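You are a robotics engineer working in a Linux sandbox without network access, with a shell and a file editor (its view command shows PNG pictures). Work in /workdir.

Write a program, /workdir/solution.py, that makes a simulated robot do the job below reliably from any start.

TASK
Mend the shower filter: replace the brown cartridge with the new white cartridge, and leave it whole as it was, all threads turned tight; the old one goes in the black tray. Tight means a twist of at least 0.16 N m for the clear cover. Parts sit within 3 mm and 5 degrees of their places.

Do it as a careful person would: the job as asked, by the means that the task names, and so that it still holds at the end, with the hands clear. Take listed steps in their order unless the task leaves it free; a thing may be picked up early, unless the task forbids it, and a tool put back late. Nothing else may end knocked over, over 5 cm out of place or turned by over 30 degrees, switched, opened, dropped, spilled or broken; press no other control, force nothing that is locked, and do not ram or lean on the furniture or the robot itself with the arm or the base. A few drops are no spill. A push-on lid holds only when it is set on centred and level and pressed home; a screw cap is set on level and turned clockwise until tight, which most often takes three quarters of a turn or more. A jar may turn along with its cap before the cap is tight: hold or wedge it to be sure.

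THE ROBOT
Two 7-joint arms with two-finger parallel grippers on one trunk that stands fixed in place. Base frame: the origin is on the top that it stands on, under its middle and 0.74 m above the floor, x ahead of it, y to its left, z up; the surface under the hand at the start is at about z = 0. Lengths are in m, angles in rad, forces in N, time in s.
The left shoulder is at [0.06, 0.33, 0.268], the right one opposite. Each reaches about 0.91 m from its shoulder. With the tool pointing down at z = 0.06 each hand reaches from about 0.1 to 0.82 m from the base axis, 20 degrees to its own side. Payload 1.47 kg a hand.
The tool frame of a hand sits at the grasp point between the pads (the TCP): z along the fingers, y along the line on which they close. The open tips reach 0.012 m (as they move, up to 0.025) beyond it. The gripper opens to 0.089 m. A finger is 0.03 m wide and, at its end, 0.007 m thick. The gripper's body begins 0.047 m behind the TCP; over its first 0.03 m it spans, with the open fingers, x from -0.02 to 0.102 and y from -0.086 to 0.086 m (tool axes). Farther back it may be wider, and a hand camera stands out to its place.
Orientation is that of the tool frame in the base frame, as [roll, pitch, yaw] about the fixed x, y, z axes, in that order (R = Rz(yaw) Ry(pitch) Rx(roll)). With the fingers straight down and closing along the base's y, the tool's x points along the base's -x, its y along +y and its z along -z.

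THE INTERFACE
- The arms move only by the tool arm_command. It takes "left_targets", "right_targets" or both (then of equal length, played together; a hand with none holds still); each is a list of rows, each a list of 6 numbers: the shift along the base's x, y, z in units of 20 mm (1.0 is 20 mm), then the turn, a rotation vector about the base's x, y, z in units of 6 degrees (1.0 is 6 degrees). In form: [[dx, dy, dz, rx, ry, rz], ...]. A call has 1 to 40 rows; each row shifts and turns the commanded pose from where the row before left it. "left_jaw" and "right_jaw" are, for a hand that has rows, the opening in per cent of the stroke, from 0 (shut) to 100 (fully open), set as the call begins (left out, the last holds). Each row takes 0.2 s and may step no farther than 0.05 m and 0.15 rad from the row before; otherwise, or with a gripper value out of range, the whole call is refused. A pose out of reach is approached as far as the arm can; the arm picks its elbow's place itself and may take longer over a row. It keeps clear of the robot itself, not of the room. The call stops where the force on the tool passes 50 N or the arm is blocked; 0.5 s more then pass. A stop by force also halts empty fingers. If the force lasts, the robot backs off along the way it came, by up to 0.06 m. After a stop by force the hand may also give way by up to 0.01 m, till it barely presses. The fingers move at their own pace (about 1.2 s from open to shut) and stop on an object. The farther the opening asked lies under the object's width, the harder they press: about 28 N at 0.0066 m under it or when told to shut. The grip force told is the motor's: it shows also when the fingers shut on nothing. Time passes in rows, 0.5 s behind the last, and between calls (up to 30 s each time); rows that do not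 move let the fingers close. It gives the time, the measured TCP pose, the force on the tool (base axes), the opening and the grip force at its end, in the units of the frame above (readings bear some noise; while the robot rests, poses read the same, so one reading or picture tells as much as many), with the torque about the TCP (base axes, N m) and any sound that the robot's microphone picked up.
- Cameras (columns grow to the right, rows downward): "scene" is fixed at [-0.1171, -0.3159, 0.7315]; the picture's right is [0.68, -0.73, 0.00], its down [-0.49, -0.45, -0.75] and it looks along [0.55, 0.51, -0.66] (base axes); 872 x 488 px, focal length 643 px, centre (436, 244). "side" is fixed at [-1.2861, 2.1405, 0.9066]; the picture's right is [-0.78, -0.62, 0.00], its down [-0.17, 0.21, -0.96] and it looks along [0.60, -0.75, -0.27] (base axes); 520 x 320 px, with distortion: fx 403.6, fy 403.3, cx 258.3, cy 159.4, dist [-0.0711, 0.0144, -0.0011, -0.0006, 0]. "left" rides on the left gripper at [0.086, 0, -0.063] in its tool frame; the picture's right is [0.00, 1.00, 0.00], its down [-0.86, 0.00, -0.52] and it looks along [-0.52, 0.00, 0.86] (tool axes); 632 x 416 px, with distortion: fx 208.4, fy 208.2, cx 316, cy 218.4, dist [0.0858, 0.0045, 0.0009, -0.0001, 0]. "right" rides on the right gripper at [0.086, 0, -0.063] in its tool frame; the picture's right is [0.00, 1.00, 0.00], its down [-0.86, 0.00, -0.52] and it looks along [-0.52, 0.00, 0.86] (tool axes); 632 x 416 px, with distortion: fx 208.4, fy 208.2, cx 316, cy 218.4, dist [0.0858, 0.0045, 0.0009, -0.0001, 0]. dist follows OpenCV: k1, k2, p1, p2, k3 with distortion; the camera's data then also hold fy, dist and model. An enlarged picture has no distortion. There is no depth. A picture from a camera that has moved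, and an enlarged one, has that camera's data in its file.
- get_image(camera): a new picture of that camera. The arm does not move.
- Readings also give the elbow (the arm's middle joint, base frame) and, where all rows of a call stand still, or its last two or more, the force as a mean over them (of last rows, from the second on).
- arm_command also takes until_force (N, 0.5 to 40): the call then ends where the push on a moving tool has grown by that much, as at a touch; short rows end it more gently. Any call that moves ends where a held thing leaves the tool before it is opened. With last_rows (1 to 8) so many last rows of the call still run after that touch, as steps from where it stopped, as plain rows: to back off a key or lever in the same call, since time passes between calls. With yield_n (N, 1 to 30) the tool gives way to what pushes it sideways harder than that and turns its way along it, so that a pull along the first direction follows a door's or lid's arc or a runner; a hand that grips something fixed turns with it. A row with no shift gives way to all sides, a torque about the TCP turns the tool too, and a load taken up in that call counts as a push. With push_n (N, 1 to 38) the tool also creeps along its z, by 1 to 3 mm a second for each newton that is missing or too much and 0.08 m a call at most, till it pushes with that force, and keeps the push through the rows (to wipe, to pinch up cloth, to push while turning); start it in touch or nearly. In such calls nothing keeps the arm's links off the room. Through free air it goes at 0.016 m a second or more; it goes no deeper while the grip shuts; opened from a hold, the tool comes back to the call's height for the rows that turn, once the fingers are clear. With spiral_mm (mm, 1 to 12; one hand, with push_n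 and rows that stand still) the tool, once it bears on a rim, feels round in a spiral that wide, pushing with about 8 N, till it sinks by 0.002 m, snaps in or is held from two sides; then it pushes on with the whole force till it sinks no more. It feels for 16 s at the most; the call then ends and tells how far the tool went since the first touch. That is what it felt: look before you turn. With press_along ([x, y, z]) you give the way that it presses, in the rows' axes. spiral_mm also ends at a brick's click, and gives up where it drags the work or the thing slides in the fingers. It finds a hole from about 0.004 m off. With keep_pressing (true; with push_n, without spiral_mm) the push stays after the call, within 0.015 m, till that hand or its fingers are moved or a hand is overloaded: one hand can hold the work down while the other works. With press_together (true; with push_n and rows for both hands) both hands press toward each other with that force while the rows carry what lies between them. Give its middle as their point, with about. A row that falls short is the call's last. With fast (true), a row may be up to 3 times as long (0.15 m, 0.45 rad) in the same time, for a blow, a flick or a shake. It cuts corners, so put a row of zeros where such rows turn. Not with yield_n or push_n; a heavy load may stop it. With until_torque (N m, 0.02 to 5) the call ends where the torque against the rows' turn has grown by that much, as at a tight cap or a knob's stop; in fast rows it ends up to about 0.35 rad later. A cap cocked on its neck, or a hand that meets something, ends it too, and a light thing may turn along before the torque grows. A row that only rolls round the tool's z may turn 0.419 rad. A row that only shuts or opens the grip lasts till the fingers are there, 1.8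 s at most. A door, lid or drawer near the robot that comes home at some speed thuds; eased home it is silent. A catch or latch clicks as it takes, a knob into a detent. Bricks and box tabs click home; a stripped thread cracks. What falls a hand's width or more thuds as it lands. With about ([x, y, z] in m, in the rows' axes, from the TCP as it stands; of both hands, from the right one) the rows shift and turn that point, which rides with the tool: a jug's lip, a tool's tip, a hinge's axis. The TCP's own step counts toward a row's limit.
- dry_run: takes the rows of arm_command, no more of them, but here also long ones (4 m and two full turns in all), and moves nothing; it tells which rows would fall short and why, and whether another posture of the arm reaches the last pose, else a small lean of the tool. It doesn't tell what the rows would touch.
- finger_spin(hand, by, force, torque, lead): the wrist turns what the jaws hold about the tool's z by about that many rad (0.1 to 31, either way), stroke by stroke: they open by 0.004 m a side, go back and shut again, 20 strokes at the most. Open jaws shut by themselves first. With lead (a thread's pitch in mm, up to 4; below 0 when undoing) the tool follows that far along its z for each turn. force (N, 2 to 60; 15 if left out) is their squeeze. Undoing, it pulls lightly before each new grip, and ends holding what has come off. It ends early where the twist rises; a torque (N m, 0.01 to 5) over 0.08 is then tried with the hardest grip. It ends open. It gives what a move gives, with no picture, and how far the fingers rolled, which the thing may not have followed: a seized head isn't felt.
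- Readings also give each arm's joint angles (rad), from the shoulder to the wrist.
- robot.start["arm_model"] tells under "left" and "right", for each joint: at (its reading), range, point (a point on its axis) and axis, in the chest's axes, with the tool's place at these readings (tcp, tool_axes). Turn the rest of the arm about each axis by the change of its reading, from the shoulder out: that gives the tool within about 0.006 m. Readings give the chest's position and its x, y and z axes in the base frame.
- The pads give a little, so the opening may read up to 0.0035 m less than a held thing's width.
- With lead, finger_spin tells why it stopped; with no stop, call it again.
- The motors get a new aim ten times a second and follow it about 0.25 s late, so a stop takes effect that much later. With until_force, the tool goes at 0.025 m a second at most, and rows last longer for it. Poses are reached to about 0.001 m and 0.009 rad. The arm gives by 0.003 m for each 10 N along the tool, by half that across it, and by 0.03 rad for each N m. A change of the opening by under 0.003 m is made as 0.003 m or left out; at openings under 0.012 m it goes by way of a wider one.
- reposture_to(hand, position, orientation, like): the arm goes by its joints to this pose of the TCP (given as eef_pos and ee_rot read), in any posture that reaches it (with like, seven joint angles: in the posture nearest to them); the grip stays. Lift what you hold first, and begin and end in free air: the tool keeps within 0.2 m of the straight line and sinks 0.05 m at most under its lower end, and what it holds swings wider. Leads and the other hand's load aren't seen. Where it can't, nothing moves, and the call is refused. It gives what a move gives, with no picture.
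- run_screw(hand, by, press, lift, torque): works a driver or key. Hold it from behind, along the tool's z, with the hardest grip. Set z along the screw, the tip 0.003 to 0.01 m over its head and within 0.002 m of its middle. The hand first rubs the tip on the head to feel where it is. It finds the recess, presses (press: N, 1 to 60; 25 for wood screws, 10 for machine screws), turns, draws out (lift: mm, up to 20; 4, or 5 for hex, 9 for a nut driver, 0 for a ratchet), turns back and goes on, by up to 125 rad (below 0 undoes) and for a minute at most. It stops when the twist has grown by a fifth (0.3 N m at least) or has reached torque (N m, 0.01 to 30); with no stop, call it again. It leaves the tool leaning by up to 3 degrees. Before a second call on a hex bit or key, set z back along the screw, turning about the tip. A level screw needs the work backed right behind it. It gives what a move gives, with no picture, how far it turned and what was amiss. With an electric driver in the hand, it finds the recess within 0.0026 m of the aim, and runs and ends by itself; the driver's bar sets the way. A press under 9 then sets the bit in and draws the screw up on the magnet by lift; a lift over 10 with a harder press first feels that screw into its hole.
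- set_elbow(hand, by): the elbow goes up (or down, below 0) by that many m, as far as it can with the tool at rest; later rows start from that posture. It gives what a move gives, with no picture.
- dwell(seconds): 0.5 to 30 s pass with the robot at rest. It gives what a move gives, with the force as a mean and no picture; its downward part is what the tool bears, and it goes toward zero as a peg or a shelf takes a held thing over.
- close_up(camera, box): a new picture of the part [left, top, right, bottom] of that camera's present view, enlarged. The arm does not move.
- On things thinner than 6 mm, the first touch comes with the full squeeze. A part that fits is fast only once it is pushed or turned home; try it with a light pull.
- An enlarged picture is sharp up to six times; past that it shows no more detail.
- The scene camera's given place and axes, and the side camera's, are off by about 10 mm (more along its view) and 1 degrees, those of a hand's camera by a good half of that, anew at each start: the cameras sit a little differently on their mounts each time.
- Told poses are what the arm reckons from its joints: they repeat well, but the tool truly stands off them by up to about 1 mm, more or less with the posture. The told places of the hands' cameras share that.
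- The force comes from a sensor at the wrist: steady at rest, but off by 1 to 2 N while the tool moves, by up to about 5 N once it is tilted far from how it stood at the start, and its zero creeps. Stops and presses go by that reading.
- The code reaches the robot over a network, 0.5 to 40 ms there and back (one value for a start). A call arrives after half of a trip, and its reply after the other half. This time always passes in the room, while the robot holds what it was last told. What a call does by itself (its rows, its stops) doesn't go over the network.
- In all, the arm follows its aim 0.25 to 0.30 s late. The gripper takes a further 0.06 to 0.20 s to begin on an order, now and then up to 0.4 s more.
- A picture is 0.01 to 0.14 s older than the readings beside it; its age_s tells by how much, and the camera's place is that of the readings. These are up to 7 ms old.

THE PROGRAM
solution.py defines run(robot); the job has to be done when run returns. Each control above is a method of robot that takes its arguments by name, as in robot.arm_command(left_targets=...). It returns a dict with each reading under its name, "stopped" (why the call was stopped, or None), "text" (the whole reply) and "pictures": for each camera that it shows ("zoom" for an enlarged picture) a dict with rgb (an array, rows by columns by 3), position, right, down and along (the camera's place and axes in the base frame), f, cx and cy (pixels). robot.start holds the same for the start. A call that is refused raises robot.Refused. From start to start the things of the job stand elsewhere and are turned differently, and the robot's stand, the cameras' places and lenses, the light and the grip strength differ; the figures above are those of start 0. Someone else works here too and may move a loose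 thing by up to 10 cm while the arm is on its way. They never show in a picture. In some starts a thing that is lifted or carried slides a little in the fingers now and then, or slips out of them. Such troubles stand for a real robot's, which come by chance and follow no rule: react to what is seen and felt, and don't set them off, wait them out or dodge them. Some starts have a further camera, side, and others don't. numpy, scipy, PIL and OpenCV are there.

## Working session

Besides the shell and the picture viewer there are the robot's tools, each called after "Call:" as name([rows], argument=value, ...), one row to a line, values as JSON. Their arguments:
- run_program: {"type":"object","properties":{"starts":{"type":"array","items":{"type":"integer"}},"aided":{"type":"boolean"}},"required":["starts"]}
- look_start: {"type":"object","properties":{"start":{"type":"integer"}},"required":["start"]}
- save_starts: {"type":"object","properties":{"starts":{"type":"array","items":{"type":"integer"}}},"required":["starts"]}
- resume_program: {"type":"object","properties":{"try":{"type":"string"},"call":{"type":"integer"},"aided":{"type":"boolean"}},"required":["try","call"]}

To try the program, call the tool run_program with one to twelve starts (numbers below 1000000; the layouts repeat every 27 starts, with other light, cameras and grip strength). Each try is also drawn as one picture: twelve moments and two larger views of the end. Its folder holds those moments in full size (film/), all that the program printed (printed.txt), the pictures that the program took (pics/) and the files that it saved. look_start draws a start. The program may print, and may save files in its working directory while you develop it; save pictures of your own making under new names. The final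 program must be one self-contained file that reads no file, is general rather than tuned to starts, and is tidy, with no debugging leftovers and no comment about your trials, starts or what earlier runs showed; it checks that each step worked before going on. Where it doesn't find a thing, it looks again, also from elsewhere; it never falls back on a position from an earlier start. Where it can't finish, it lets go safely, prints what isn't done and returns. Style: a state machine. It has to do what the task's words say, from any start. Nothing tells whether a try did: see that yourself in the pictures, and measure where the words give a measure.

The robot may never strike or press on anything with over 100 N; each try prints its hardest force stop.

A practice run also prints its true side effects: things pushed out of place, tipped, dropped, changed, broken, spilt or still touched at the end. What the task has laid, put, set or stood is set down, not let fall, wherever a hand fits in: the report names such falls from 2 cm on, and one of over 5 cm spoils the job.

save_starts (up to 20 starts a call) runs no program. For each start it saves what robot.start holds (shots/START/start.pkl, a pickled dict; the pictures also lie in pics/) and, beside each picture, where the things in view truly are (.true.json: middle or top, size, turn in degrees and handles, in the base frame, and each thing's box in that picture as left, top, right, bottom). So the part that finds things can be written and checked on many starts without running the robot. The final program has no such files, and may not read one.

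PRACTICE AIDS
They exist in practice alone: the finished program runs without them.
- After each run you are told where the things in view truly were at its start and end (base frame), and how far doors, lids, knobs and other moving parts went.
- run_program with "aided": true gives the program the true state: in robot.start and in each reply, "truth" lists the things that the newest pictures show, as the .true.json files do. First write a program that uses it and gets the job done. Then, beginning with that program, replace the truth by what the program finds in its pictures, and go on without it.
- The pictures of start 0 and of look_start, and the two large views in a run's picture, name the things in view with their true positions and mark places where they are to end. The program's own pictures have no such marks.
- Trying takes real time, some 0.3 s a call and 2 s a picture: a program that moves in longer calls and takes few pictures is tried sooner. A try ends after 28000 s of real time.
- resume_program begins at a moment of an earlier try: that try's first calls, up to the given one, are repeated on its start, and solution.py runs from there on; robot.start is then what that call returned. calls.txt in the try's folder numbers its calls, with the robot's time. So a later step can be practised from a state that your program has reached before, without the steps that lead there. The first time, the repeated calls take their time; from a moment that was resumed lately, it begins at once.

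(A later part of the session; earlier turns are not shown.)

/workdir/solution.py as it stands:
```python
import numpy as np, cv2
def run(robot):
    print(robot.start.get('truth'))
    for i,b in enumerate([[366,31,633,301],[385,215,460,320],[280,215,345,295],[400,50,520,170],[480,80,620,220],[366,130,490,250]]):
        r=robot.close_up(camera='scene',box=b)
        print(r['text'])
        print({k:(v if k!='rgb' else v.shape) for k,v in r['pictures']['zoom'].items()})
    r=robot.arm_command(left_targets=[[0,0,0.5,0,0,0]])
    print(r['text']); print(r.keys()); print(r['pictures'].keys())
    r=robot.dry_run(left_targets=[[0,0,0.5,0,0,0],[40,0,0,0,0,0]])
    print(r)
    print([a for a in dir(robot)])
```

```bash
cd /workdir; ls -R runs/003_start0 | head -50; cat runs/003_start0/calls.txt; sed -n 2,45p runs/003_start0/printed.txt | cut -c1-400
```

```text
runs/003_start0:
calls.txt
film
film.png
pics
printed.txt
solution.py

runs/003_start0/film:
00_0s.png
01_0s.png
02_0s.png
03_0s.png
04_0s.png
05_0s.png
06_1s.png
07_1s.png
08_1s.png
09_1s.png
10_1s.png
11_1s.png

runs/003_start0/pics:
000_left.json
000_left.png
000_right.json
000_right.png
000_scene.json
000_scene.png
000_side.json
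000_side.png
001_zoom.json
001_zoom.png
002_zoom.json
002_zoom.png
003_zoom.json
003_zoom.png
004_zoom.json
004_zoom.png
005_zoom.json
005_zoom.png
006_zoom.json
006_zoom.png
1 0.0 s close_up
2 0.1 s close_up
3 0.1 s close_up
4 0.1 s close_up
5 0.1 s close_up
6 0.1 s close_up
7 0.9 s arm_command
8 0.9 s dry_run
1.81 times; it has an f, cx and cy of its own
{'position': array([-0.1171, -0.3159,  0.7315]), 'right': array([ 0.6796, -0.7336,  0.    ]), 'down': array([-0.4872, -0.4513, -0.7476]), 'along': array([ 0.5485,  0.5081, -0.6641]), 'f': 1161.8, 'cx': 321.2, 'cy': 385.0, 'age_s': 0.071, 'rgb': (488, 872, 3)}
4.65 times; it has an f, cx and cy of its own
{'position': array([-0.1171, -0.3159,  0.7315]), 'right': array([ 0.6796, -0.7336,  0.    ]), 'down': array([-0.4872, -0.4513, -0.7476]), 'along': array([ 0.5485,  0.5081, -0.6641]), 'f': 2987.5, 'cx': 498.7, 'cy': 134.8, 'age_s': 0.081, 'rgb': (488, 872, 3)}
6.10 times; it has an f, cx and cy of its own
{'position': array([-0.1171, -0.3159,  0.7315]), 'right': array([ 0.6796, -0.7336,  0.    ]), 'down': array([-0.4872, -0.4513, -0.7476]), 'along': array([ 0.5485,  0.5081, -0.6641]), 'f': 3921.1, 'cx': 1189.3, 'cy': 176.9, 'age_s': 0.091, 'rgb': (488, 872, 3)}
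4.07 times; it has an f, cx and cy of its own
{'position': array([-0.1171, -0.3159,  0.7315]), 'right': array([ 0.6796, -0.7336,  0.    ]), 'down': array([-0.4872, -0.4513, -0.7476]), 'along': array([ 0.5485,  0.5081, -0.6641]), 'f': 2614.1, 'cx': 338.4, 'cy': 788.9, 'age_s': 0.044, 'rgb': (488, 872, 3)}
3.49 times; it has an f, cx and cy of its own
{'position': array([-0.1171, -0.3159,  0.7315]), 'right': array([ 0.6796, -0.7336,  0.    ]), 'down': array([-0.4872, -0.4513, -0.7476]), 'along': array([ 0.5485,  0.5081, -0.6641]), 'f': 2240.6, 'cx': 38.6, 'cy': 571.7, 'age_s': 0.054, 'rgb': (488, 872, 3)}
4.07 times; it has an f, cx and cy of its own
{'position': array([-0.1171, -0.3159,  0.7315]), 'right': array([ 0.6796, -0.7336,  0.    ]), 'down': array([-0.4872, -0.4513, -0.7476]), 'along': array([ 0.5485,  0.5081, -0.6641]), 'f': 2614.1, 'cx': 468.5, 'cy': 463.6, 'age_s': 0.064, 'rgb': (488, 872, 3)}
clock: 0.9
left_eef_pos: [0.4358, 0.3977, 0.3359]
left_ee_rot: [-3.141, 0.002, 3.142]
left_force: [-0.1, 0.0, 0.0]
left_moment: [0.02, -0.01, 0.0]
left_grip_width: 0.0888
left_finger_force: 0.0
left_joint angles: [-1.148, -0.492, 0.754, 2.051, 0.332, 1.47, 2.649]
left_elbow: [0.0501, 0.2198, 0.5439]
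right_eef_pos: [0.5229, -0.0146, 0.3029]
right_ee_rot: [-3.14, 0.001, 3.138]
right_force: [0.0, -0.1, 0.1]
right_moment: [0.02, 0.0, 0.0]
right_grip_width: 0.0888
right_finger_force: 0.1
right_joint angles: [0.253, 0.309, 0.424, 1.459, -0.129, 1.4, -2.457]
right_elbow: [0.185, -0.2751, 0.5328]
left joints allow a turn about the tool's z of: [6.109, -1.222]
chest position: [0.0002, -0.0001, 0.2679]
chest axes: [[1.0, 0.0, 0.0], [0.0, 1.0, 0.0], [0.0, 0.0, 1.0]]
dict_keys(['stopped', 'text', 'clock', 'left_eef_pos', 'left_ee_rot', 'left_force', 'left_moment', 'left_grip_width', 'left_finger_force', 'left_joint angles', 'left_elbow', 'right_eef_pos', 'right_ee_rot', 'right_force', 'right_moment', 'right_grip_width', 'right_finger_force', 'right_joint angles', 'right_elbow', "left joints allow a turn about the tool's z of", 'chest position', 'chest axes', '
dict_keys([])
{'stopped': None, 'text': 'left hand would fall short: row 2 (row 2: joint 7 at its end (1 is at the shoulder); short by 0.541 m and 0.0 rad; no clear posture reaches the last pose from here)', 'left hand would fall short': 'row 2 (row 2: joint 7 at its end (1 is at the shoulder); short by 0.541 m and 0.0 rad; no clear posture reaches the last pose from here)', 'truth': [{'name': 'shower filter bo
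['Refused', '__class__', '__copy__', '__deepcopy__', '__delattr__', '__dict__', '__dir__', '__doc__', '__eq__', '__firstlineno__', '__format__', '__ge__', '__getattr__', '__getattribute__', '__getstate__', '__gt__', '__hash__', '__init__', '__init_subclass__', '__le__', '__lt__', '__module__', '__ne__', '__new__', '__reduce__', '__reduce_ex__', '__repr__', '__setattr__', '__sizeof__', '__static_at
```

```bash
cd /workdir; cat > dev/mont.py <<'E'
import sys,cv2,numpy as np
def mont(files,cols,out,w=None):
    ims=[cv2.imread(f) if isinstance(f,str) else f for f in files]
    H,W=ims[0].shape[:2]
    if w: H=int(H*w/W); W=w
    ims=[cv2.resize(i,(W,H),interpolation=cv2.INTER_AREA) for i in ims]
    while len(ims)%cols: ims.append(np.zeros_like(ims[0]))
    cv2.imwrite(out,np.vstack([np.hstack(ims[r:r+cols]) for r in range(0,len(ims),cols)]))
if __name__=='__main__':
    mont(sys.argv[3:],int(sys.argv[1]),'/workdir/dev/m.png',int(sys.argv[2]) or None)
E
python3 dev/mont.py 2 0 runs/003_start0/pics/00[1-6]_zoom.png
```

```text
(no output)
```

View /workdir/dev/m.png

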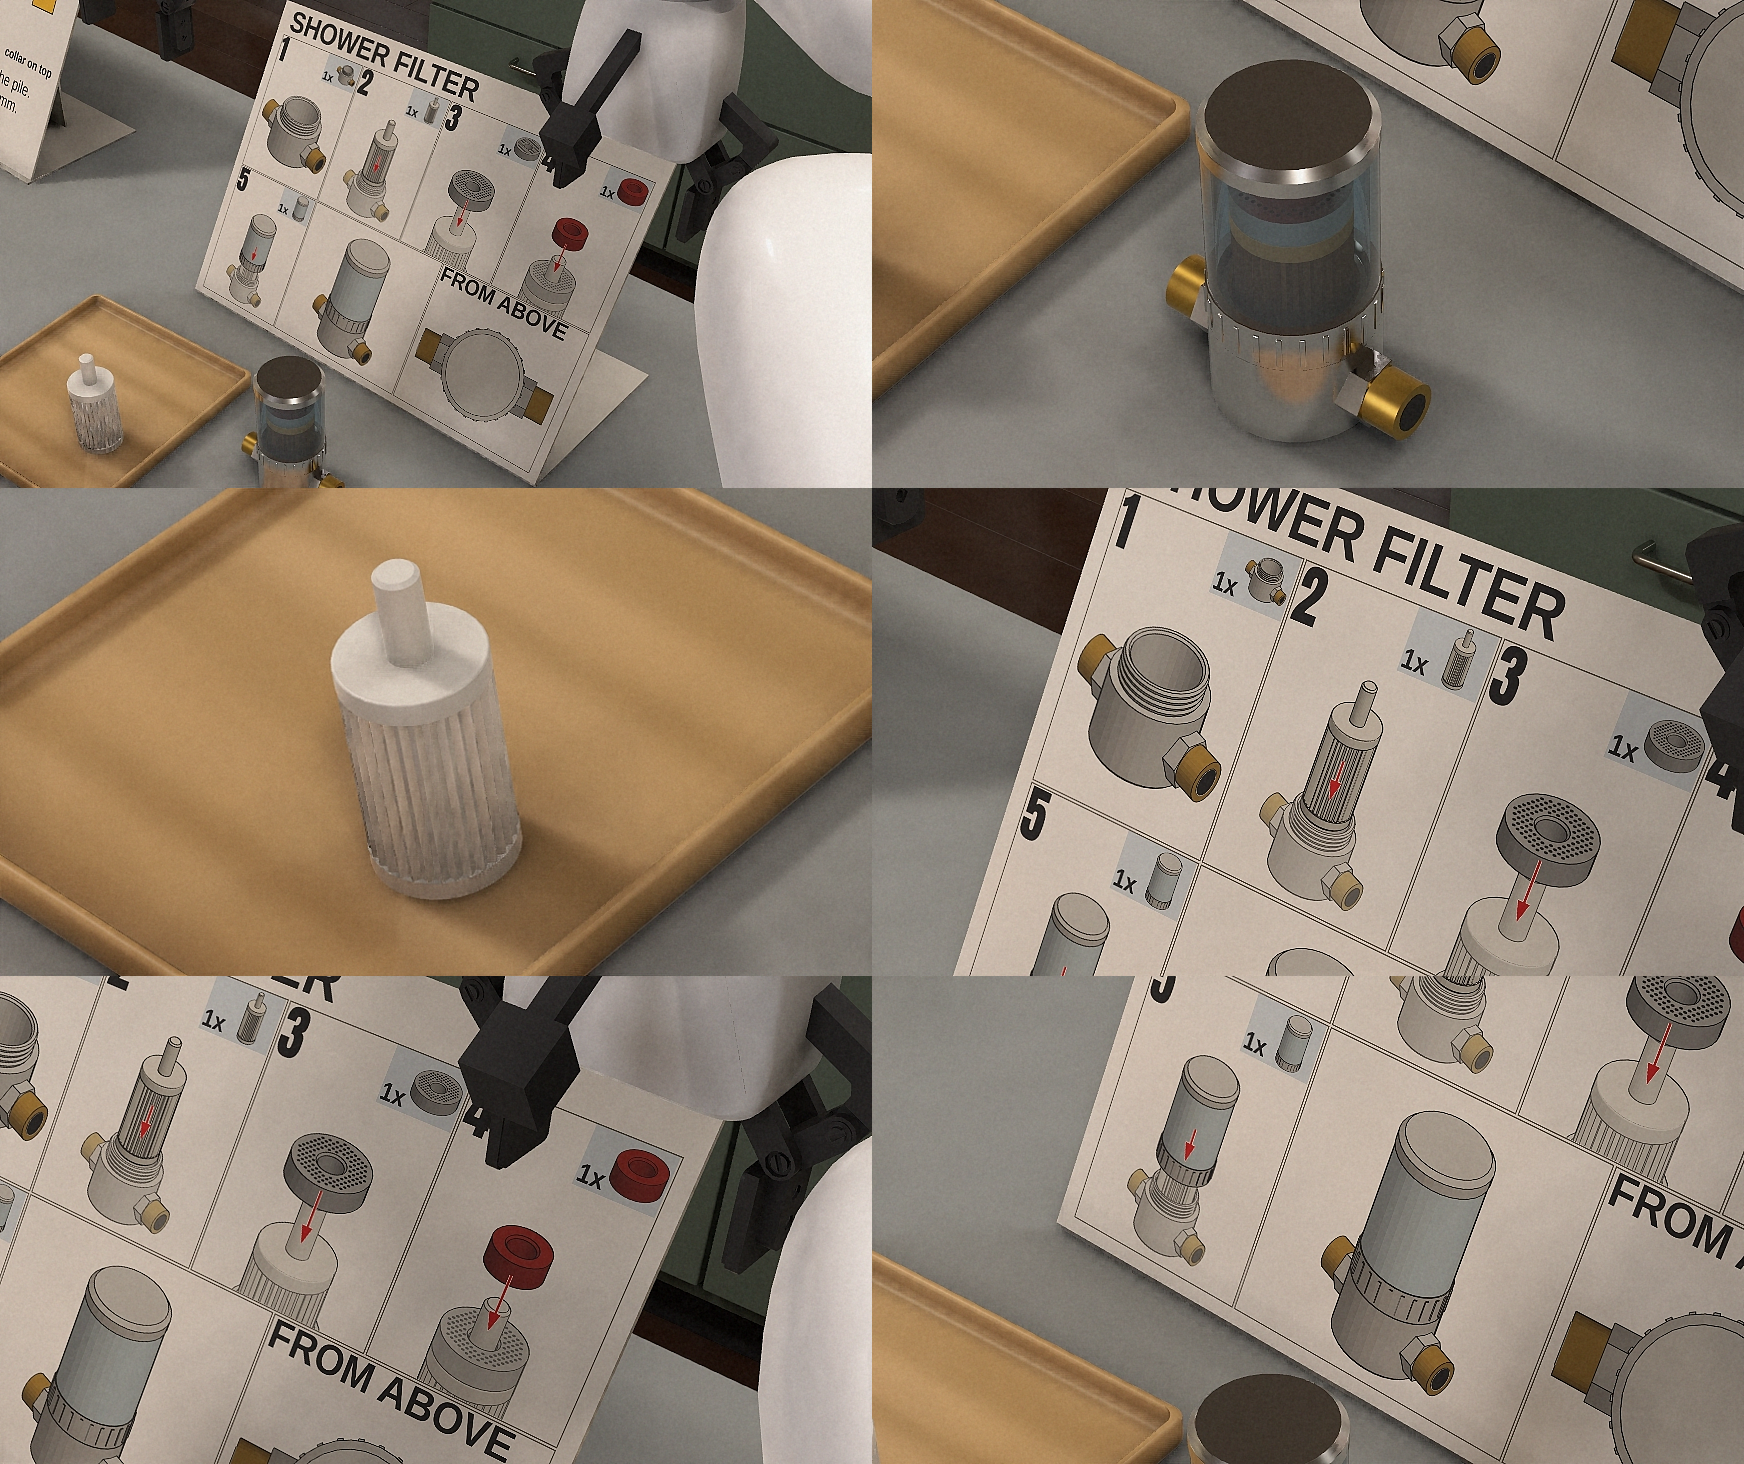

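```bash
cd /workdir; cat > dev/lib0.py <<'E'
import numpy as np, cv2
from scipy.spatial.transform import Rotation as Rot
def down(yaw):
    return Rot.from_euler('z',yaw).as_matrix()@np.diag([-1.,1.,-1.])
class Arm:
    def __init__(s,robot,side):
        s.robot=robot; s.side=side; s.r=robot.start
    def g(s,k): return np.array(s.r[s.side+'_'+k])
    @property
    def p(s): return s.g('eef_pos')
    @property
    def R(s): return Rot.from_euler('xyz',s.g('ee_rot')).as_matrix()
    @property
    def yaw(s): return np.arctan2(-s.R[1,0],-s.R[0,0])
    def log(s,tag=''):
        extra={k:v for k,v in s.r.items() if not (k.startswith('left_') or k.startswith('right_') or k in('text','truth','pictures','clock','chest position','chest axes') or 'allow a turn' in k) and v is not None}
        print(tag,'t',s.r['clock'],'p',s.p,'yaw %.1f'%np.degrees(s.yaw),'F',s.g('force'),'M',s.g('moment'),'w',s.g('grip_width'),s.g('finger_force'),'j7',s.g('joint angles')[6],extra)
    def rows(s,rows,jaw=None,tag='',**kw):
        rows=[[float(v) for v in np.r_[np.array(r[:3])/0.02,np.degrees(r[3:])/6]] for r in rows]
        kw[s.side+'_targets']=rows
        if jaw is not None: kw[s.side+'_jaw']=float(np.clip(jaw/0.0888*100,0,100))
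        s.r=s.robot.arm_command(**kw); s.log(tag); return s.r
    def go(s,p,R=None,jaw=None,step=0.03,tag='go',**kw):
        d=np.array(p)-s.p
        w=np.zeros(3) if R is None else Rot.from_matrix(R@s.R.T).as_rotvec()
        n=int(min(40,max(1,np.ceil(np.linalg.norm(d)/step),np.ceil(np.linalg.norm(w)/0.14))))
        return s.rows([np.r_[d,w]/n]*n,jaw,tag,**kw)
    def jaw(s,w): return s.rows([np.zeros(6)],w,'jaw')
    def call(s,name,**kw):
        s.r=getattr(s.robot,name)(**kw); s.log(name); return s.r
def truth(r):
    return {t['name']:t for t in r['truth'] if 'centre' in t}
def show(robot,cam='scene',names=None):
    T=truth(robot.get_image(camera=cam))
    print('   TRUTH',[(n,t['centre'],t['yaw'],t['tilt']) for n,t in T.items() if (names is None and 'tray' not in n and 'leaf' not in n) or (names and any(k in n for k in names))])
    return T
E
cat dev/lib0.py > solution.py; cat >> solution.py <<'E'
def run(robot):
    T=truth(robot.start); B=np.array(T['clear cover']['centre'][:2])
    a=Arm(robot,'left')
    a.go([*B,0.2],down(-0.6)); show(robot,'left')
    a.go([*B,0.14],down(-0.6)); show(robot,'left')
    a.go([*B,0.10],down(-0.6),step=0.01); show(robot,'left')
    a.jaw(0.0); show(robot,'left')
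    a.rows([np.zeros(6)]*6,push_n=30,keep_pressing=True)
    for i in range(8):
        a.rows([[0,0,0,0,0,0.04]]*2,push_n=30,keep_pressing=True)
        show(robot,'left',['body','cover'])
    print(a.r['text'])
    for i in range(2):
        a.rows([[0,0,0,0,0,0.14]]*3,push_n=30)
        show(robot,'left',['body','cover'])
E
```

```text
(no output)
```

Call:
run_program(starts=[0], aided=true)

```text
start 0: the program ran to its end; ended at 18 s after 29 calls; force stops 0; side effects: filter bell is still touched; picture: runs/004_start0/film.png
truly, at the start (base frame, m): shower filter body middle [0.373, 0.172, 0.024], turned -86.0 degrees; white cartridge middle [0.29, 0.33, 0.054], turned -84.0 degrees; steel sieve middle [0.373, 0.172, 0.087], turned -86.0 degrees; clear cover middle [0.373, 0.172, 0.078], turned -86.0 degrees; brown cartridge middle [0.373, 0.172, 0.061], turned -86.0 degrees; black tray top [0.348, -0.063, 0.005], turned -57.0 degrees; shower filter leaflet middle [0.598, 0.224, 0.133], turned -89.0 degrees; spares tray middle [0.316, 0.377, 0.008], turned -84.0 degrees; black tray middle [0.348, -0.063, 0.011], turned -57.0 degrees
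truly, at the end (base frame, m): shower filter body middle [0.375, 0.171, 0.024], turned -84.0 degrees; white cartridge middle [0.29, 0.33, 0.054], turned -84.0 degrees; steel sieve middle [0.375, 0.17, 0.087], turned -84.0 degrees; red seal middle [0.375, 0.17, 0.097], turned -84.0 degrees; clear cover middle [0.375, 0.17, 0.078], turned -39.0 degrees; brown cartridge middle [0.375, 0.171, 0.061], turned -84.0 degrees; black tray top [0.348, -0.063, 0.005], turned -57.0 degrees; shower filter leaflet middle [0.598, 0.224, 0.133], turned -89.0 degrees; spares tray middle [0.316, 0.377, 0.008], turned -84.0 degrees; black tray middle [0.348, -0.063, 0.011], turned -57.0 degrees; fondue board middle [0.26, 0.16, -0.218], turned -90.0 degrees
), ('clear cover', [0.375, 0.171, 0.078], -74.0, 0)]
 t 13.6 p [0.3782 0.1708 0.0805] yaw -11.9 F [-0.9  1.6 27.8] M [-0.05  0.3  -0.21] w 0.0568 26.8 j7 2.777 {}
   TRUTH [('shower filter body', [0.376, 0.171, 0.023], -83.0, 0), ('clear cover', [0.375, 0.171, 0.078], -69.0, 0)]
 t 14.6 p [0.3782 0.171  0.0804] yaw -7.3 F [-2.1  1.5 30.5] M [ 0.14  0.41 -0.18] w 0.0568 26.7 j7 2.845 {}
   TRUTH [('shower filter body', [0.376, 0.171, 0.023], -83.0, 0), ('clear cover', [0.376, 0.171, 0.078], -64.0, 0)]
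 t 15.6 p [0.3784 0.1711 0.0804] yaw -2.6 F [-2.6  2.9 28.8] M [-0.03  0.23 -0.12] w 0.0568 27.0 j7 2.916 {}
   TRUTH [('shower filter body', [0.376, 0.171, 0.023], -83.0, 0), ('clear cover', [0.376, 0.171, 0.078], -60.0, 0)]
 t 16.5 p [0.3783 0.1714 0.0804] yaw 2.2 F [-0.7  3.7 27.9] M [ 0.29  0.23 -0.08] w 0.0568 26.6 j7 2.99 {}
   TRUTH [('shower filter body', [0.376, 0.171, 0.023], -83.0, 0), ('clear cover', [0.376, 0.171, 0.078], -55.0, 0)]
clock: 16.5
left_eef_pos: [0.3783, 0.1714, 0.0804]
left_ee_rot: [3.141, 0.012, -3.103]
left_force: [-0.7, 3.7, 27.9]
left_still pressing with: 30
left_moment: [0.29, 0.23, -0.08]
left_grip_width: 0.0568
left_finger_force: 26.6
left_joint angles: [-0.93, -0.654, 1.438, 2.585, 0.894, 0.878, 2.99]
left_elbow: [-0.0021, 0.16, 0.505]
right_eef_pos: [0.5229, -0.0146, 0.3032]
right_ee_rot: [-3.14, 0.001, 3.138]
right_force: [0.0, 0.0, 0.0]
right_moment: [-0.01, 0.01, 0.0]
right_grip_width: 0.0888
right_finger_force: 0.0
right_joint angles: [0.253, 0.309, 0.424, 1.459, -0.129, 1.4, -2.457]
right_elbow: [0.185, -0.2751, 0.5328]
left joints allow a turn about the tool's z of: [6.283, -0.175]
chest position: [0.0001, -0.0001, 0.2679]
chest axes: [[1.0, 0.0, 0.0003], [0.0, 1.0, 0.0002], [-0.0003, -0.0002, 1.0]]
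 t 17.7 p [0.3771 0.1717 0.0804] yaw 18.2 F [ 0.3  2.3 28.2] M [ 0.01  0.65 -0.08] w 0.0573 26.7 j7 3.068 {'left hand out of reach, approached as far as the arm can': "row 3 (row 3: the arm would meet the robot's body; short by 0.0 m and 0.14 rad)"}
   TRUTH [('shower filter body', [0.375, 0.171, 0.024], -84.0, 0), ('clear cover', [0.375, 0.171, 0.078], -39.0, 0)]
 t 18.4 p [0.3771 0.1716 0.0804] yaw 18.2 F [ 0.3  2.3 28.2] M [ 0.    0.65 -0.06] w 0.0573 27.2 j7 3.068 {'left hand out of reach, approached as far as the arm can': "row 1 (row 1: the arm would meet the robot's body; short by 0.0 m and 0.14 rad)"}
   TRUTH [('shower filter body', [0.375, 0.171, 0.024], -84.0, 0), ('clear cover', [0.375, 0.17, 0.078], -39.0, 0)]
```

```bash
cd /workdir; head -18 runs/004_start0/printed.txt | cut -c1-220; python3 dev/mont.py 2 0 $(ls runs/004_start0/pics/*_left.png | sed -n '2,4p;7p')
```

```text
go t 2.4 p [0.3725 0.1714 0.1996] yaw -34.3 F [ 0.1 -0.1  0. ] M [0.01 0.01 0.  ] w 0.0888 0.0 j7 2.468 {}
   TRUTH [('shower filter body', [0.373, 0.172, 0.024], -86.0, 0), ('white cartridge', [0.29, 0.33, 0.054], -84.0, 0), ('steel sieve', [0.373, 0.172, 0.087], -86.0, 0), ('clear cover', [0.373, 0.172, 0.078], -86.0, 0), (
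go t 3.4 p [0.3736 0.1723 0.141 ] yaw -34.3 F [-0.1 -0.1  0.3] M [ 0.02 -0.01  0.  ] w 0.0888 0.1 j7 2.452 {}
   TRUTH [('shower filter body', [0.373, 0.172, 0.024], -86.0, 0), ('white cartridge', [0.29, 0.33, 0.054], -84.0, 0), ('steel sieve', [0.373, 0.172, 0.087], -86.0, 0), ('clear cover', [0.373, 0.172, 0.078], -86.0, 0), (
go t 4.9 p [0.3727 0.1715 0.0996] yaw -34.8 F [-0.1 -0.3  0.2] M [ 0.04 -0.02  0.  ] w 0.0888 0.1 j7 2.438 {}
   TRUTH [('shower filter body', [0.373, 0.172, 0.024], -86.0, 0), ('white cartridge', [0.29, 0.33, 0.054], -84.0, 0), ('steel sieve', [0.373, 0.172, 0.087], -86.0, 0), ('red seal', [0.373, 0.172, 0.097], -86.0, 0), ('cl
jaw t 7.0 p [0.3727 0.1719 0.0995] yaw -34.6 F [ 0.  -0.1  0.6] M [0.02 0.   0.  ] w 0.0575 27.4 j7 2.44 {}
   TRUTH [('shower filter body', [0.373, 0.172, 0.024], -86.0, 0), ('white cartridge', [0.29, 0.33, 0.054], -84.0, 0), ('steel sieve', [0.373, 0.172, 0.087], -86.0, 0), ('red seal', [0.373, 0.172, 0.097], -86.0, 0), ('cl
 t 8.8 p [0.3767 0.171  0.0865] yaw -34.2 F [-0.7  1.3 17.8] M [0.04 0.04 0.2 ] w 0.0568 26.3 j7 2.443 {}
 t 9.8 p [0.377  0.1708 0.0813] yaw -30.3 F [ 0.3  0.4 17.6] M [ 0.04  0.   -0.23] w 0.0568 26.1 j7 2.505 {}
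   TRUTH [('shower filter body', [0.375, 0.172, 0.024], -87.0, 0), ('clear cover', [0.375, 0.172, 0.078], -87.0, 0)]
 t 10.7 p [0.3778 0.1704 0.0804] yaw -26.1 F [-4.3  1.8 30.3] M [ 0.13  0.36 -0.31] w 0.0568 26.9 j7 2.566 {}
   TRUTH [('shower filter body', [0.375, 0.171, 0.023], -85.0, 0), ('clear cover', [0.375, 0.171, 0.078], -83.0, 0)]
 t 11.7 p [0.378  0.1704 0.0805] yaw -21.6 F [-1.2  2.4 28.5] M [-0.03  0.28 -0.3 ] w 0.0568 26.9 j7 2.634 {}
   TRUTH [('shower filter body', [0.375, 0.171, 0.023], -84.0, 0), ('clear cover', [0.375, 0.171, 0.078], -79.0, 0)]
 t 12.7 p [0.3781 0.1706 0.0805] yaw -16.7 F [-1.8  1.9 30.7] M [ 0.13  0.4  -0.26] w 0.0568 27.2 j7 2.704 {}
   TRUTH [('shower filter body', [0.375, 0.171, 0.023], -84.0, 0), ('clear cover', [0.375, 0.171, 0.078], -74.0, 0)]
 t 13.6 p [0.3782 0.1708 0.0805] yaw -11.9 F [-0.9  1.6 27.8] M [-0.05  0.3  -0.21] w 0.0568 26.8 j7 2.777 {}
```

View /workdir/dev/m.png

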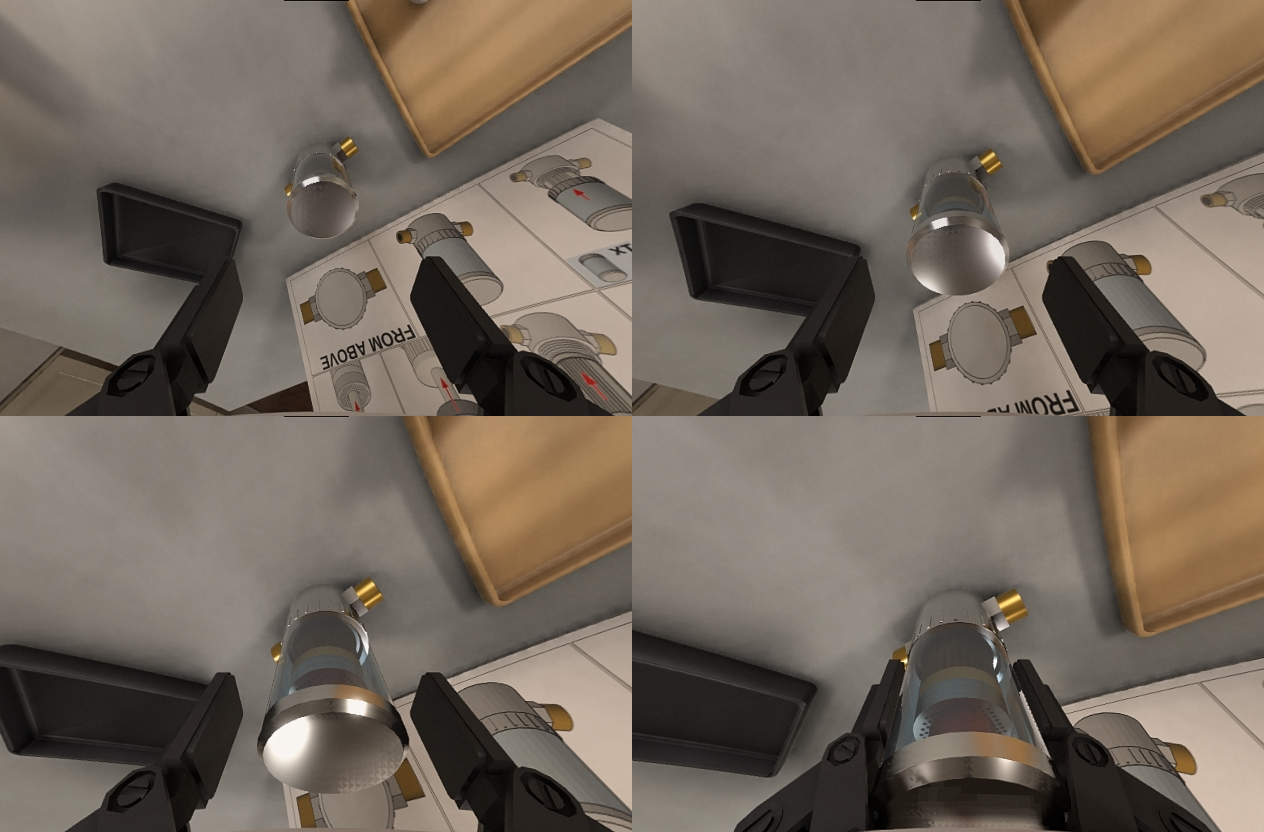

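```bash
cd /workdir; cat dev/lib0.py > solution.py; cat >> solution.py <<'E'
def zoom(robot,a,P,half):
    R=a.R; c=a.p+R@[0.086,0,-0.063]; d=R.T@(np.array(P)-c)
    x=d@[0,1,0]; y=d@[-0.857,0,-0.516]; z=d@[-0.516,0,0.857]
    u=316+208*x/z; v=218+208*y/z; h=208*half/z
    robot.close_up(camera=a.side,box=[int(u-h),int(v-h),int(u+h),int(v+h)])
def spin(a,by,per=0.4,**kw):
    n=int(np.ceil(abs(by)/per)); z=-a.R[:,2] if per>0.15 else np.array([0,0,1.])
    return a.rows([np.r_[0,0,0,z*by/n]]*n,**kw)
def run(robot):
    T=truth(robot.start); B=np.array(T['clear cover']['centre'][:2])
    a=Arm(robot,'left')
    a.go([*B,0.2],down(-0.6))
    spin(a,-5.0,0.14)
    a.go([*B,0.12],down(a.yaw))
    a.go([*B,0.088],down(a.yaw),step=0.01)
    a.jaw(0.0)
    a.rows([[0,0,0.003,0,0,0]]*2); a.call('dwell',seconds=1)
    a.rows([[0,0,-0.003,0,0,0]]*2)
    a.rows([np.zeros(6)]*6,push_n=8,keep_pressing=True)
    show(robot,'scene',['body','cover'])
    for n in (8,12,16,16):
        a.rows([[0,0,0,0,0,0.04]]*4,push_n=n,keep_pressing=True)
        show(robot,'scene',['body','cover'])
    for i in range(9):
        a.rows([[0,0,0,0,0,0.13]]*4,push_n=8,keep_pressing=True)
        show(robot,'scene',['body','cover'])
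    a.rows([[0,0,0.003,0,0,0]]*3); a.call('dwell',seconds=1)
    show(robot,'scene',['body','cover'])
E
```

```text
(no output)
```

Call:
run_program(starts=[0], aided=true)

```text
start 0: the program ran to its end; ended at 40 s after 39 calls; force stops 0; side effects: filter bell is still touched; picture: runs/005_start0/film.png
truly, at the start (base frame, m): shower filter body middle [0.373, 0.172, 0.024], turned -86.0 degrees; white cartridge middle [0.29, 0.33, 0.054], turned -84.0 degrees; steel sieve middle [0.373, 0.172, 0.087], turned -86.0 degrees; clear cover middle [0.373, 0.172, 0.078], turned -86.0 degrees; brown cartridge middle [0.373, 0.172, 0.061], turned -86.0 degrees; black tray top [0.348, -0.063, 0.005], turned -57.0 degrees; shower filter leaflet middle [0.598, 0.224, 0.133], turned -89.0 degrees; spares tray middle [0.316, 0.377, 0.008], turned -84.0 degrees; black tray middle [0.348, -0.063, 0.011], turned -57.0 degrees
truly, at the end (base frame, m): shower filter body middle [0.374, 0.172, 0.026], turned -141.0 degrees; white cartridge middle [0.29, 0.33, 0.054], turned -84.0 degrees; steel sieve middle [0.374, 0.172, 0.09], turned -141.0 degrees; clear cover middle [0.374, 0.172, 0.08], turned -141.0 degrees; brown cartridge middle [0.374, 0.172, 0.063], turned -141.0 degrees; black tray top [0.348, -0.063, 0.005], turned -57.0 degrees; shower filter leaflet middle [0.598, 0.224, 0.133], turned -89.0 degrees; spares tray middle [0.316, 0.377, 0.008], turned -84.0 degrees; black tray middle [0.348, -0.063, 0.011], turned -57.0 degrees; fondue board middle [0.26, 0.16, -0.218], turned -90.0 degrees
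 0.0568 27.6 j7 -1.395 {}
   TRUTH [('shower filter body', [0.377, 0.171, 0.024], -49.0, 0), ('clear cover', [0.377, 0.171, 0.078], -49.0, 0)]
 t 26.8 p [0.3766 0.1707 0.0873] yaw 105.4 F [0.9 0.1 7.4] M [ 0.06 -0.07 -0.11] w 0.0568 27.4 j7 -0.881 {}
   TRUTH [('shower filter body', [0.377, 0.171, 0.024], -19.0, 0), ('clear cover', [0.377, 0.171, 0.078], -19.0, 0)]
 t 28.1 p [0.3768 0.1707 0.0872] yaw 135.1 F [2.  0.2 6.9] M [ 0.12 -0.11 -0.11] w 0.0568 26.8 j7 -0.37 {}
   TRUTH [('shower filter body', [0.377, 0.171, 0.024], 10.0, 0), ('clear cover', [0.377, 0.171, 0.078], 10.0, 0)]
 t 29.5 p [0.3762 0.1705 0.0873] yaw 164.8 F [ 0.1  1.  10.3] M [ 0.14  0.   -0.12] w 0.0568 27.5 j7 0.143 {}
   TRUTH [('shower filter body', [0.376, 0.17, 0.024], 40.0, 0), ('clear cover', [0.376, 0.17, 0.078], 40.0, 0)]
 t 30.9 p [0.3762 0.1713 0.0873] yaw -165.5 F [1.8 0.9 7.5] M [ 0.3  -0.02 -0.12] w 0.0568 27.5 j7 0.651 {}
   TRUTH [('shower filter body', [0.376, 0.171, 0.024], 70.0, 0), ('clear cover', [0.376, 0.171, 0.078], 70.0, 0)]
 t 32.2 p [0.3757 0.1708 0.0871] yaw -135.7 F [0.4 2.  9.1] M [ 0.2   0.09 -0.13] w 0.0573 27.4 j7 1.154 {}
   TRUTH [('shower filter body', [0.376, 0.17, 0.024], 100.0, 0), ('clear cover', [0.376, 0.17, 0.078], 100.0, 0)]
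 t 33.6 p [0.3754 0.1703 0.0869] yaw -105.6 F [-2.2  0.4 10.1] M [-0.05  0.04 -0.09] w 0.0573 28.0 j7 1.669 {}
   TRUTH [('shower filter body', [0.376, 0.17, 0.024], 130.0, 0), ('clear cover', [0.376, 0.17, 0.078], 130.0, 0)]
 t 35.0 p [0.3757 0.1706 0.0869] yaw -75.8 F [-0.6  3.1  9.9] M [-0.04  0.01 -0.06] w 0.0573 27.2 j7 2.18 {}
   TRUTH [('shower filter body', [0.376, 0.17, 0.024], 160.0, 0), ('clear cover', [0.376, 0.17, 0.078], 160.0, 0)]
 t 36.4 p [0.3756 0.1703 0.0867] yaw -46.0 F [0.5 0.3 6.7] M [ 0.07 -0.17 -0.09] w 0.0573 27.4 j7 2.688 {}
   TRUTH [('shower filter body', [0.376, 0.17, 0.024], -171.0, 0), ('clear cover', [0.376, 0.17, 0.078], -171.0, 0)]
 t 37.7 p [0.3774 0.1707 0.0865] yaw -16.1 F [3.  0.6 8.9] M [ 0.08 -0.13 -0.1 ] w 0.0573 28.0 j7 3.074 {}
   TRUTH [('shower filter body', [0.378, 0.17, 0.024], -141.0, 0), ('clear cover', [0.378, 0.17, 0.078], -141.0, 0)]
 t 38.9 p [0.3724 0.1719 0.0881] yaw -16.1 F [-0.3 -0.3 -4.8] M [ 0.04 -0.01  0.  ] w 0.0573 27.3 j7 3.058 {}
dwell t 40.4 p [0.3734 0.172  0.0891] yaw -16.1 F [ 0.  -0.1 -4.7] M [ 0.04  0.   -0.01] w 0.0573 27.5 j7 3.054 {}
   TRUTH [('shower filter body', [0.374, 0.172, 0.026], -141.0, 0), ('clear cover', [0.374, 0.172, 0.08], -141.0, 0)]
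```

```bash
cd /workdir; cat runs/005_start0/printed.txt | sed "s/shower filter //; s/clear //" | cut -c1-200 | head -24
```

```text
go t 2.4 p [0.3727 0.1722 0.2001] yaw -34.3 F [ 0.  -0.1  0.2] M [ 0.02  0.   -0.01] w 0.0888 0.0 j7 2.471 {}
 t 10.2 p [0.3727 0.1719 0.1996] yaw 38.9 F [-0.1 -0.1  0.1] M [ 0.01 -0.02 -0.01] w 0.0888 0.0 j7 -2.065 {}
go t 11.3 p [0.3731 0.1723 0.1204] yaw 39.0 F [0. 0. 0.] M [ 0.01  0.   -0.01] w 0.0888 0.0 j7 -2.047 {}
go t 12.7 p [0.3728 0.1716 0.0881] yaw 39.0 F [-0.1 -0.3  0.1] M [ 0.05 -0.01  0.01] w 0.0888 0.0 j7 -2.021 {}
jaw t 14.8 p [0.3726 0.1716 0.088 ] yaw 39.0 F [0.  0.  0.4] M [0.02 0.   0.  ] w 0.0568 27.6 j7 -2.019 {}
 t 15.7 p [0.3734 0.1715 0.0924] yaw 39.0 F [ 0.1  0.  -4.7] M [ 0.01  0.01 -0.01] w 0.0568 27.0 j7 -2.021 {}
dwell t 17.2 p [0.3735 0.1715 0.0924] yaw 38.9 F [ 0.1 -0.1 -4.6] M [ 0.02  0.01 -0.01] w 0.0568 27.2 j7 -2.021 {}
 t 18.2 p [0.3735 0.1715 0.0878] yaw 38.9 F [-0.2  0.  -1.4] M [0.03 0.03 0.  ] w 0.0568 27.6 j7 -2.019 {}
 t 19.9 p [0.3744 0.1712 0.0881] yaw 38.9 F [-2.   2.3  7.9] M [ 0.1   0.16 -0.02] w 0.0568 27.3 j7 -2.018 {}
   TRUTH [('body', [0.375, 0.171, 0.024], -86.0, 0), ('cover', [0.375, 0.171, 0.078], -86.0, 0)]
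 t 21.3 p [0.3751 0.1713 0.088 ] yaw 47.9 F [-1.4  1.4  9.5] M [ 0.14  0.23 -0.13] w 0.0568 27.4 j7 -1.862 {}
   TRUTH [('body', [0.376, 0.172, 0.024], -77.0, 0), ('cover', [0.376, 0.172, 0.078], -77.0, 0)]
 t 22.7 p [0.3761 0.1709 0.0879] yaw 57.1 F [-0.6  1.9 11.1] M [ 0.26  0.1  -0.14] w 0.0568 27.2 j7 -1.707 {}
   TRUTH [('body', [0.377, 0.171, 0.024], -67.0, 0), ('cover', [0.377, 0.171, 0.078], -67.0, 0)]
 t 24.0 p [0.3766 0.1704 0.0878] yaw 66.1 F [-1.3  3.1 15.4] M [ 0.21  0.28 -0.19] w 0.0568 27.7 j7 -1.548 {}
   TRUTH [('body', [0.377, 0.171, 0.024], -58.0, 0), ('cover', [0.377, 0.171, 0.078], -58.0, 0)]
 t 25.4 p [0.377  0.1707 0.0874] yaw 75.5 F [-0.8  0.  14. ] M [ 0.2   0.16 -0.15] w 0.0568 27.6 j7 -1.395 {}
   TRUTH [('body', [0.377, 0.171, 0.024], -49.0, 0), ('cover', [0.377, 0.171, 0.078], -49.0, 0)]
 t 26.8 p [0.3766 0.1707 0.0873] yaw 105.4 F [0.9 0.1 7.4] M [ 0.06 -0.07 -0.11] w 0.0568 27.4 j7 -0.881 {}
   TRUTH [('body', [0.377, 0.171, 0.024], -19.0, 0), ('cover', [0.377, 0.171, 0.078], -19.0, 0)]
 t 28.1 p [0.3768 0.1707 0.0872] yaw 135.1 F [2.  0.2 6.9] M [ 0.12 -0.11 -0.11] w 0.0568 26.8 j7 -0.37 {}
   TRUTH [('body', [0.377, 0.171, 0.024], 10.0, 0), ('cover', [0.377, 0.171, 0.078], 10.0, 0)]
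 t 29.5 p [0.3762 0.1705 0.0873] yaw 164.8 F [ 0.1  1.  10.3] M [ 0.14  0.   -0.12] w 0.0568 27.5 j7 0.143 {}
   TRUTH [('body', [0.376, 0.17, 0.024], 40.0, 0), ('cover', [0.376, 0.17, 0.078], 40.0, 0)]
```

```bash
cd /workdir; cat >> dev/lib0.py <<'E'
def zoom(robot,a,P,half):
    R=a.R; c=a.p+R@[0.086,0,-0.063]; d=R.T@(np.array(P)-c)
    x=d@[0,1,0]; y=d@[-0.857,0,-0.516]; z=d@[-0.516,0,0.857]
    u=316+208*x/z; v=218+208*y/z; h=208*half/z
    return robot.close_up(camera=a.side,box=[int(max(0,u-h)),int(max(0,v-h)),int(min(631,u+h)),int(min(415,v+h))])
def spin(a,by,per=0.4,**kw):
    n=int(np.ceil(abs(by)/per)); z=-a.R[:,2] if per>0.15 else np.array([0,0,1.])
    return a.rows([np.r_[0,0,0,z*by/n]]*n,**kw)
E
cat dev/lib0.py > solution.py; cat >> solution.py <<'E'
def run(robot):
    T=truth(robot.start); B=np.array(T['clear cover']['centre'][:2])
    a=Arm(robot,'left'); a.log=lambda tag:None
    a.go([*B,0.33],down(-0.6))
    spin(a,-1.5)
    a.go([*B,0.12],down(a.yaw))
    a.go([*B,0.083],down(a.yaw),step=0.01)
    a.jaw(0.0); print('grip',a.g('finger_force'),'body yaw',T['shower filter body']['yaw'])
    a.rows([np.zeros(6)]*6,push_n=38,keep_pressing=True)
    M=[]
    for i in range(9):
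        a.rows([[0,0,0,0,0,0.035]]*2,push_n=38,keep_pressing=True); M.append((float(a.g('moment')[2]),round(a.g('force')[2])))
    print(M)
    show(robot,'left',['body','cover'])
E
```

```text
(no output)
```

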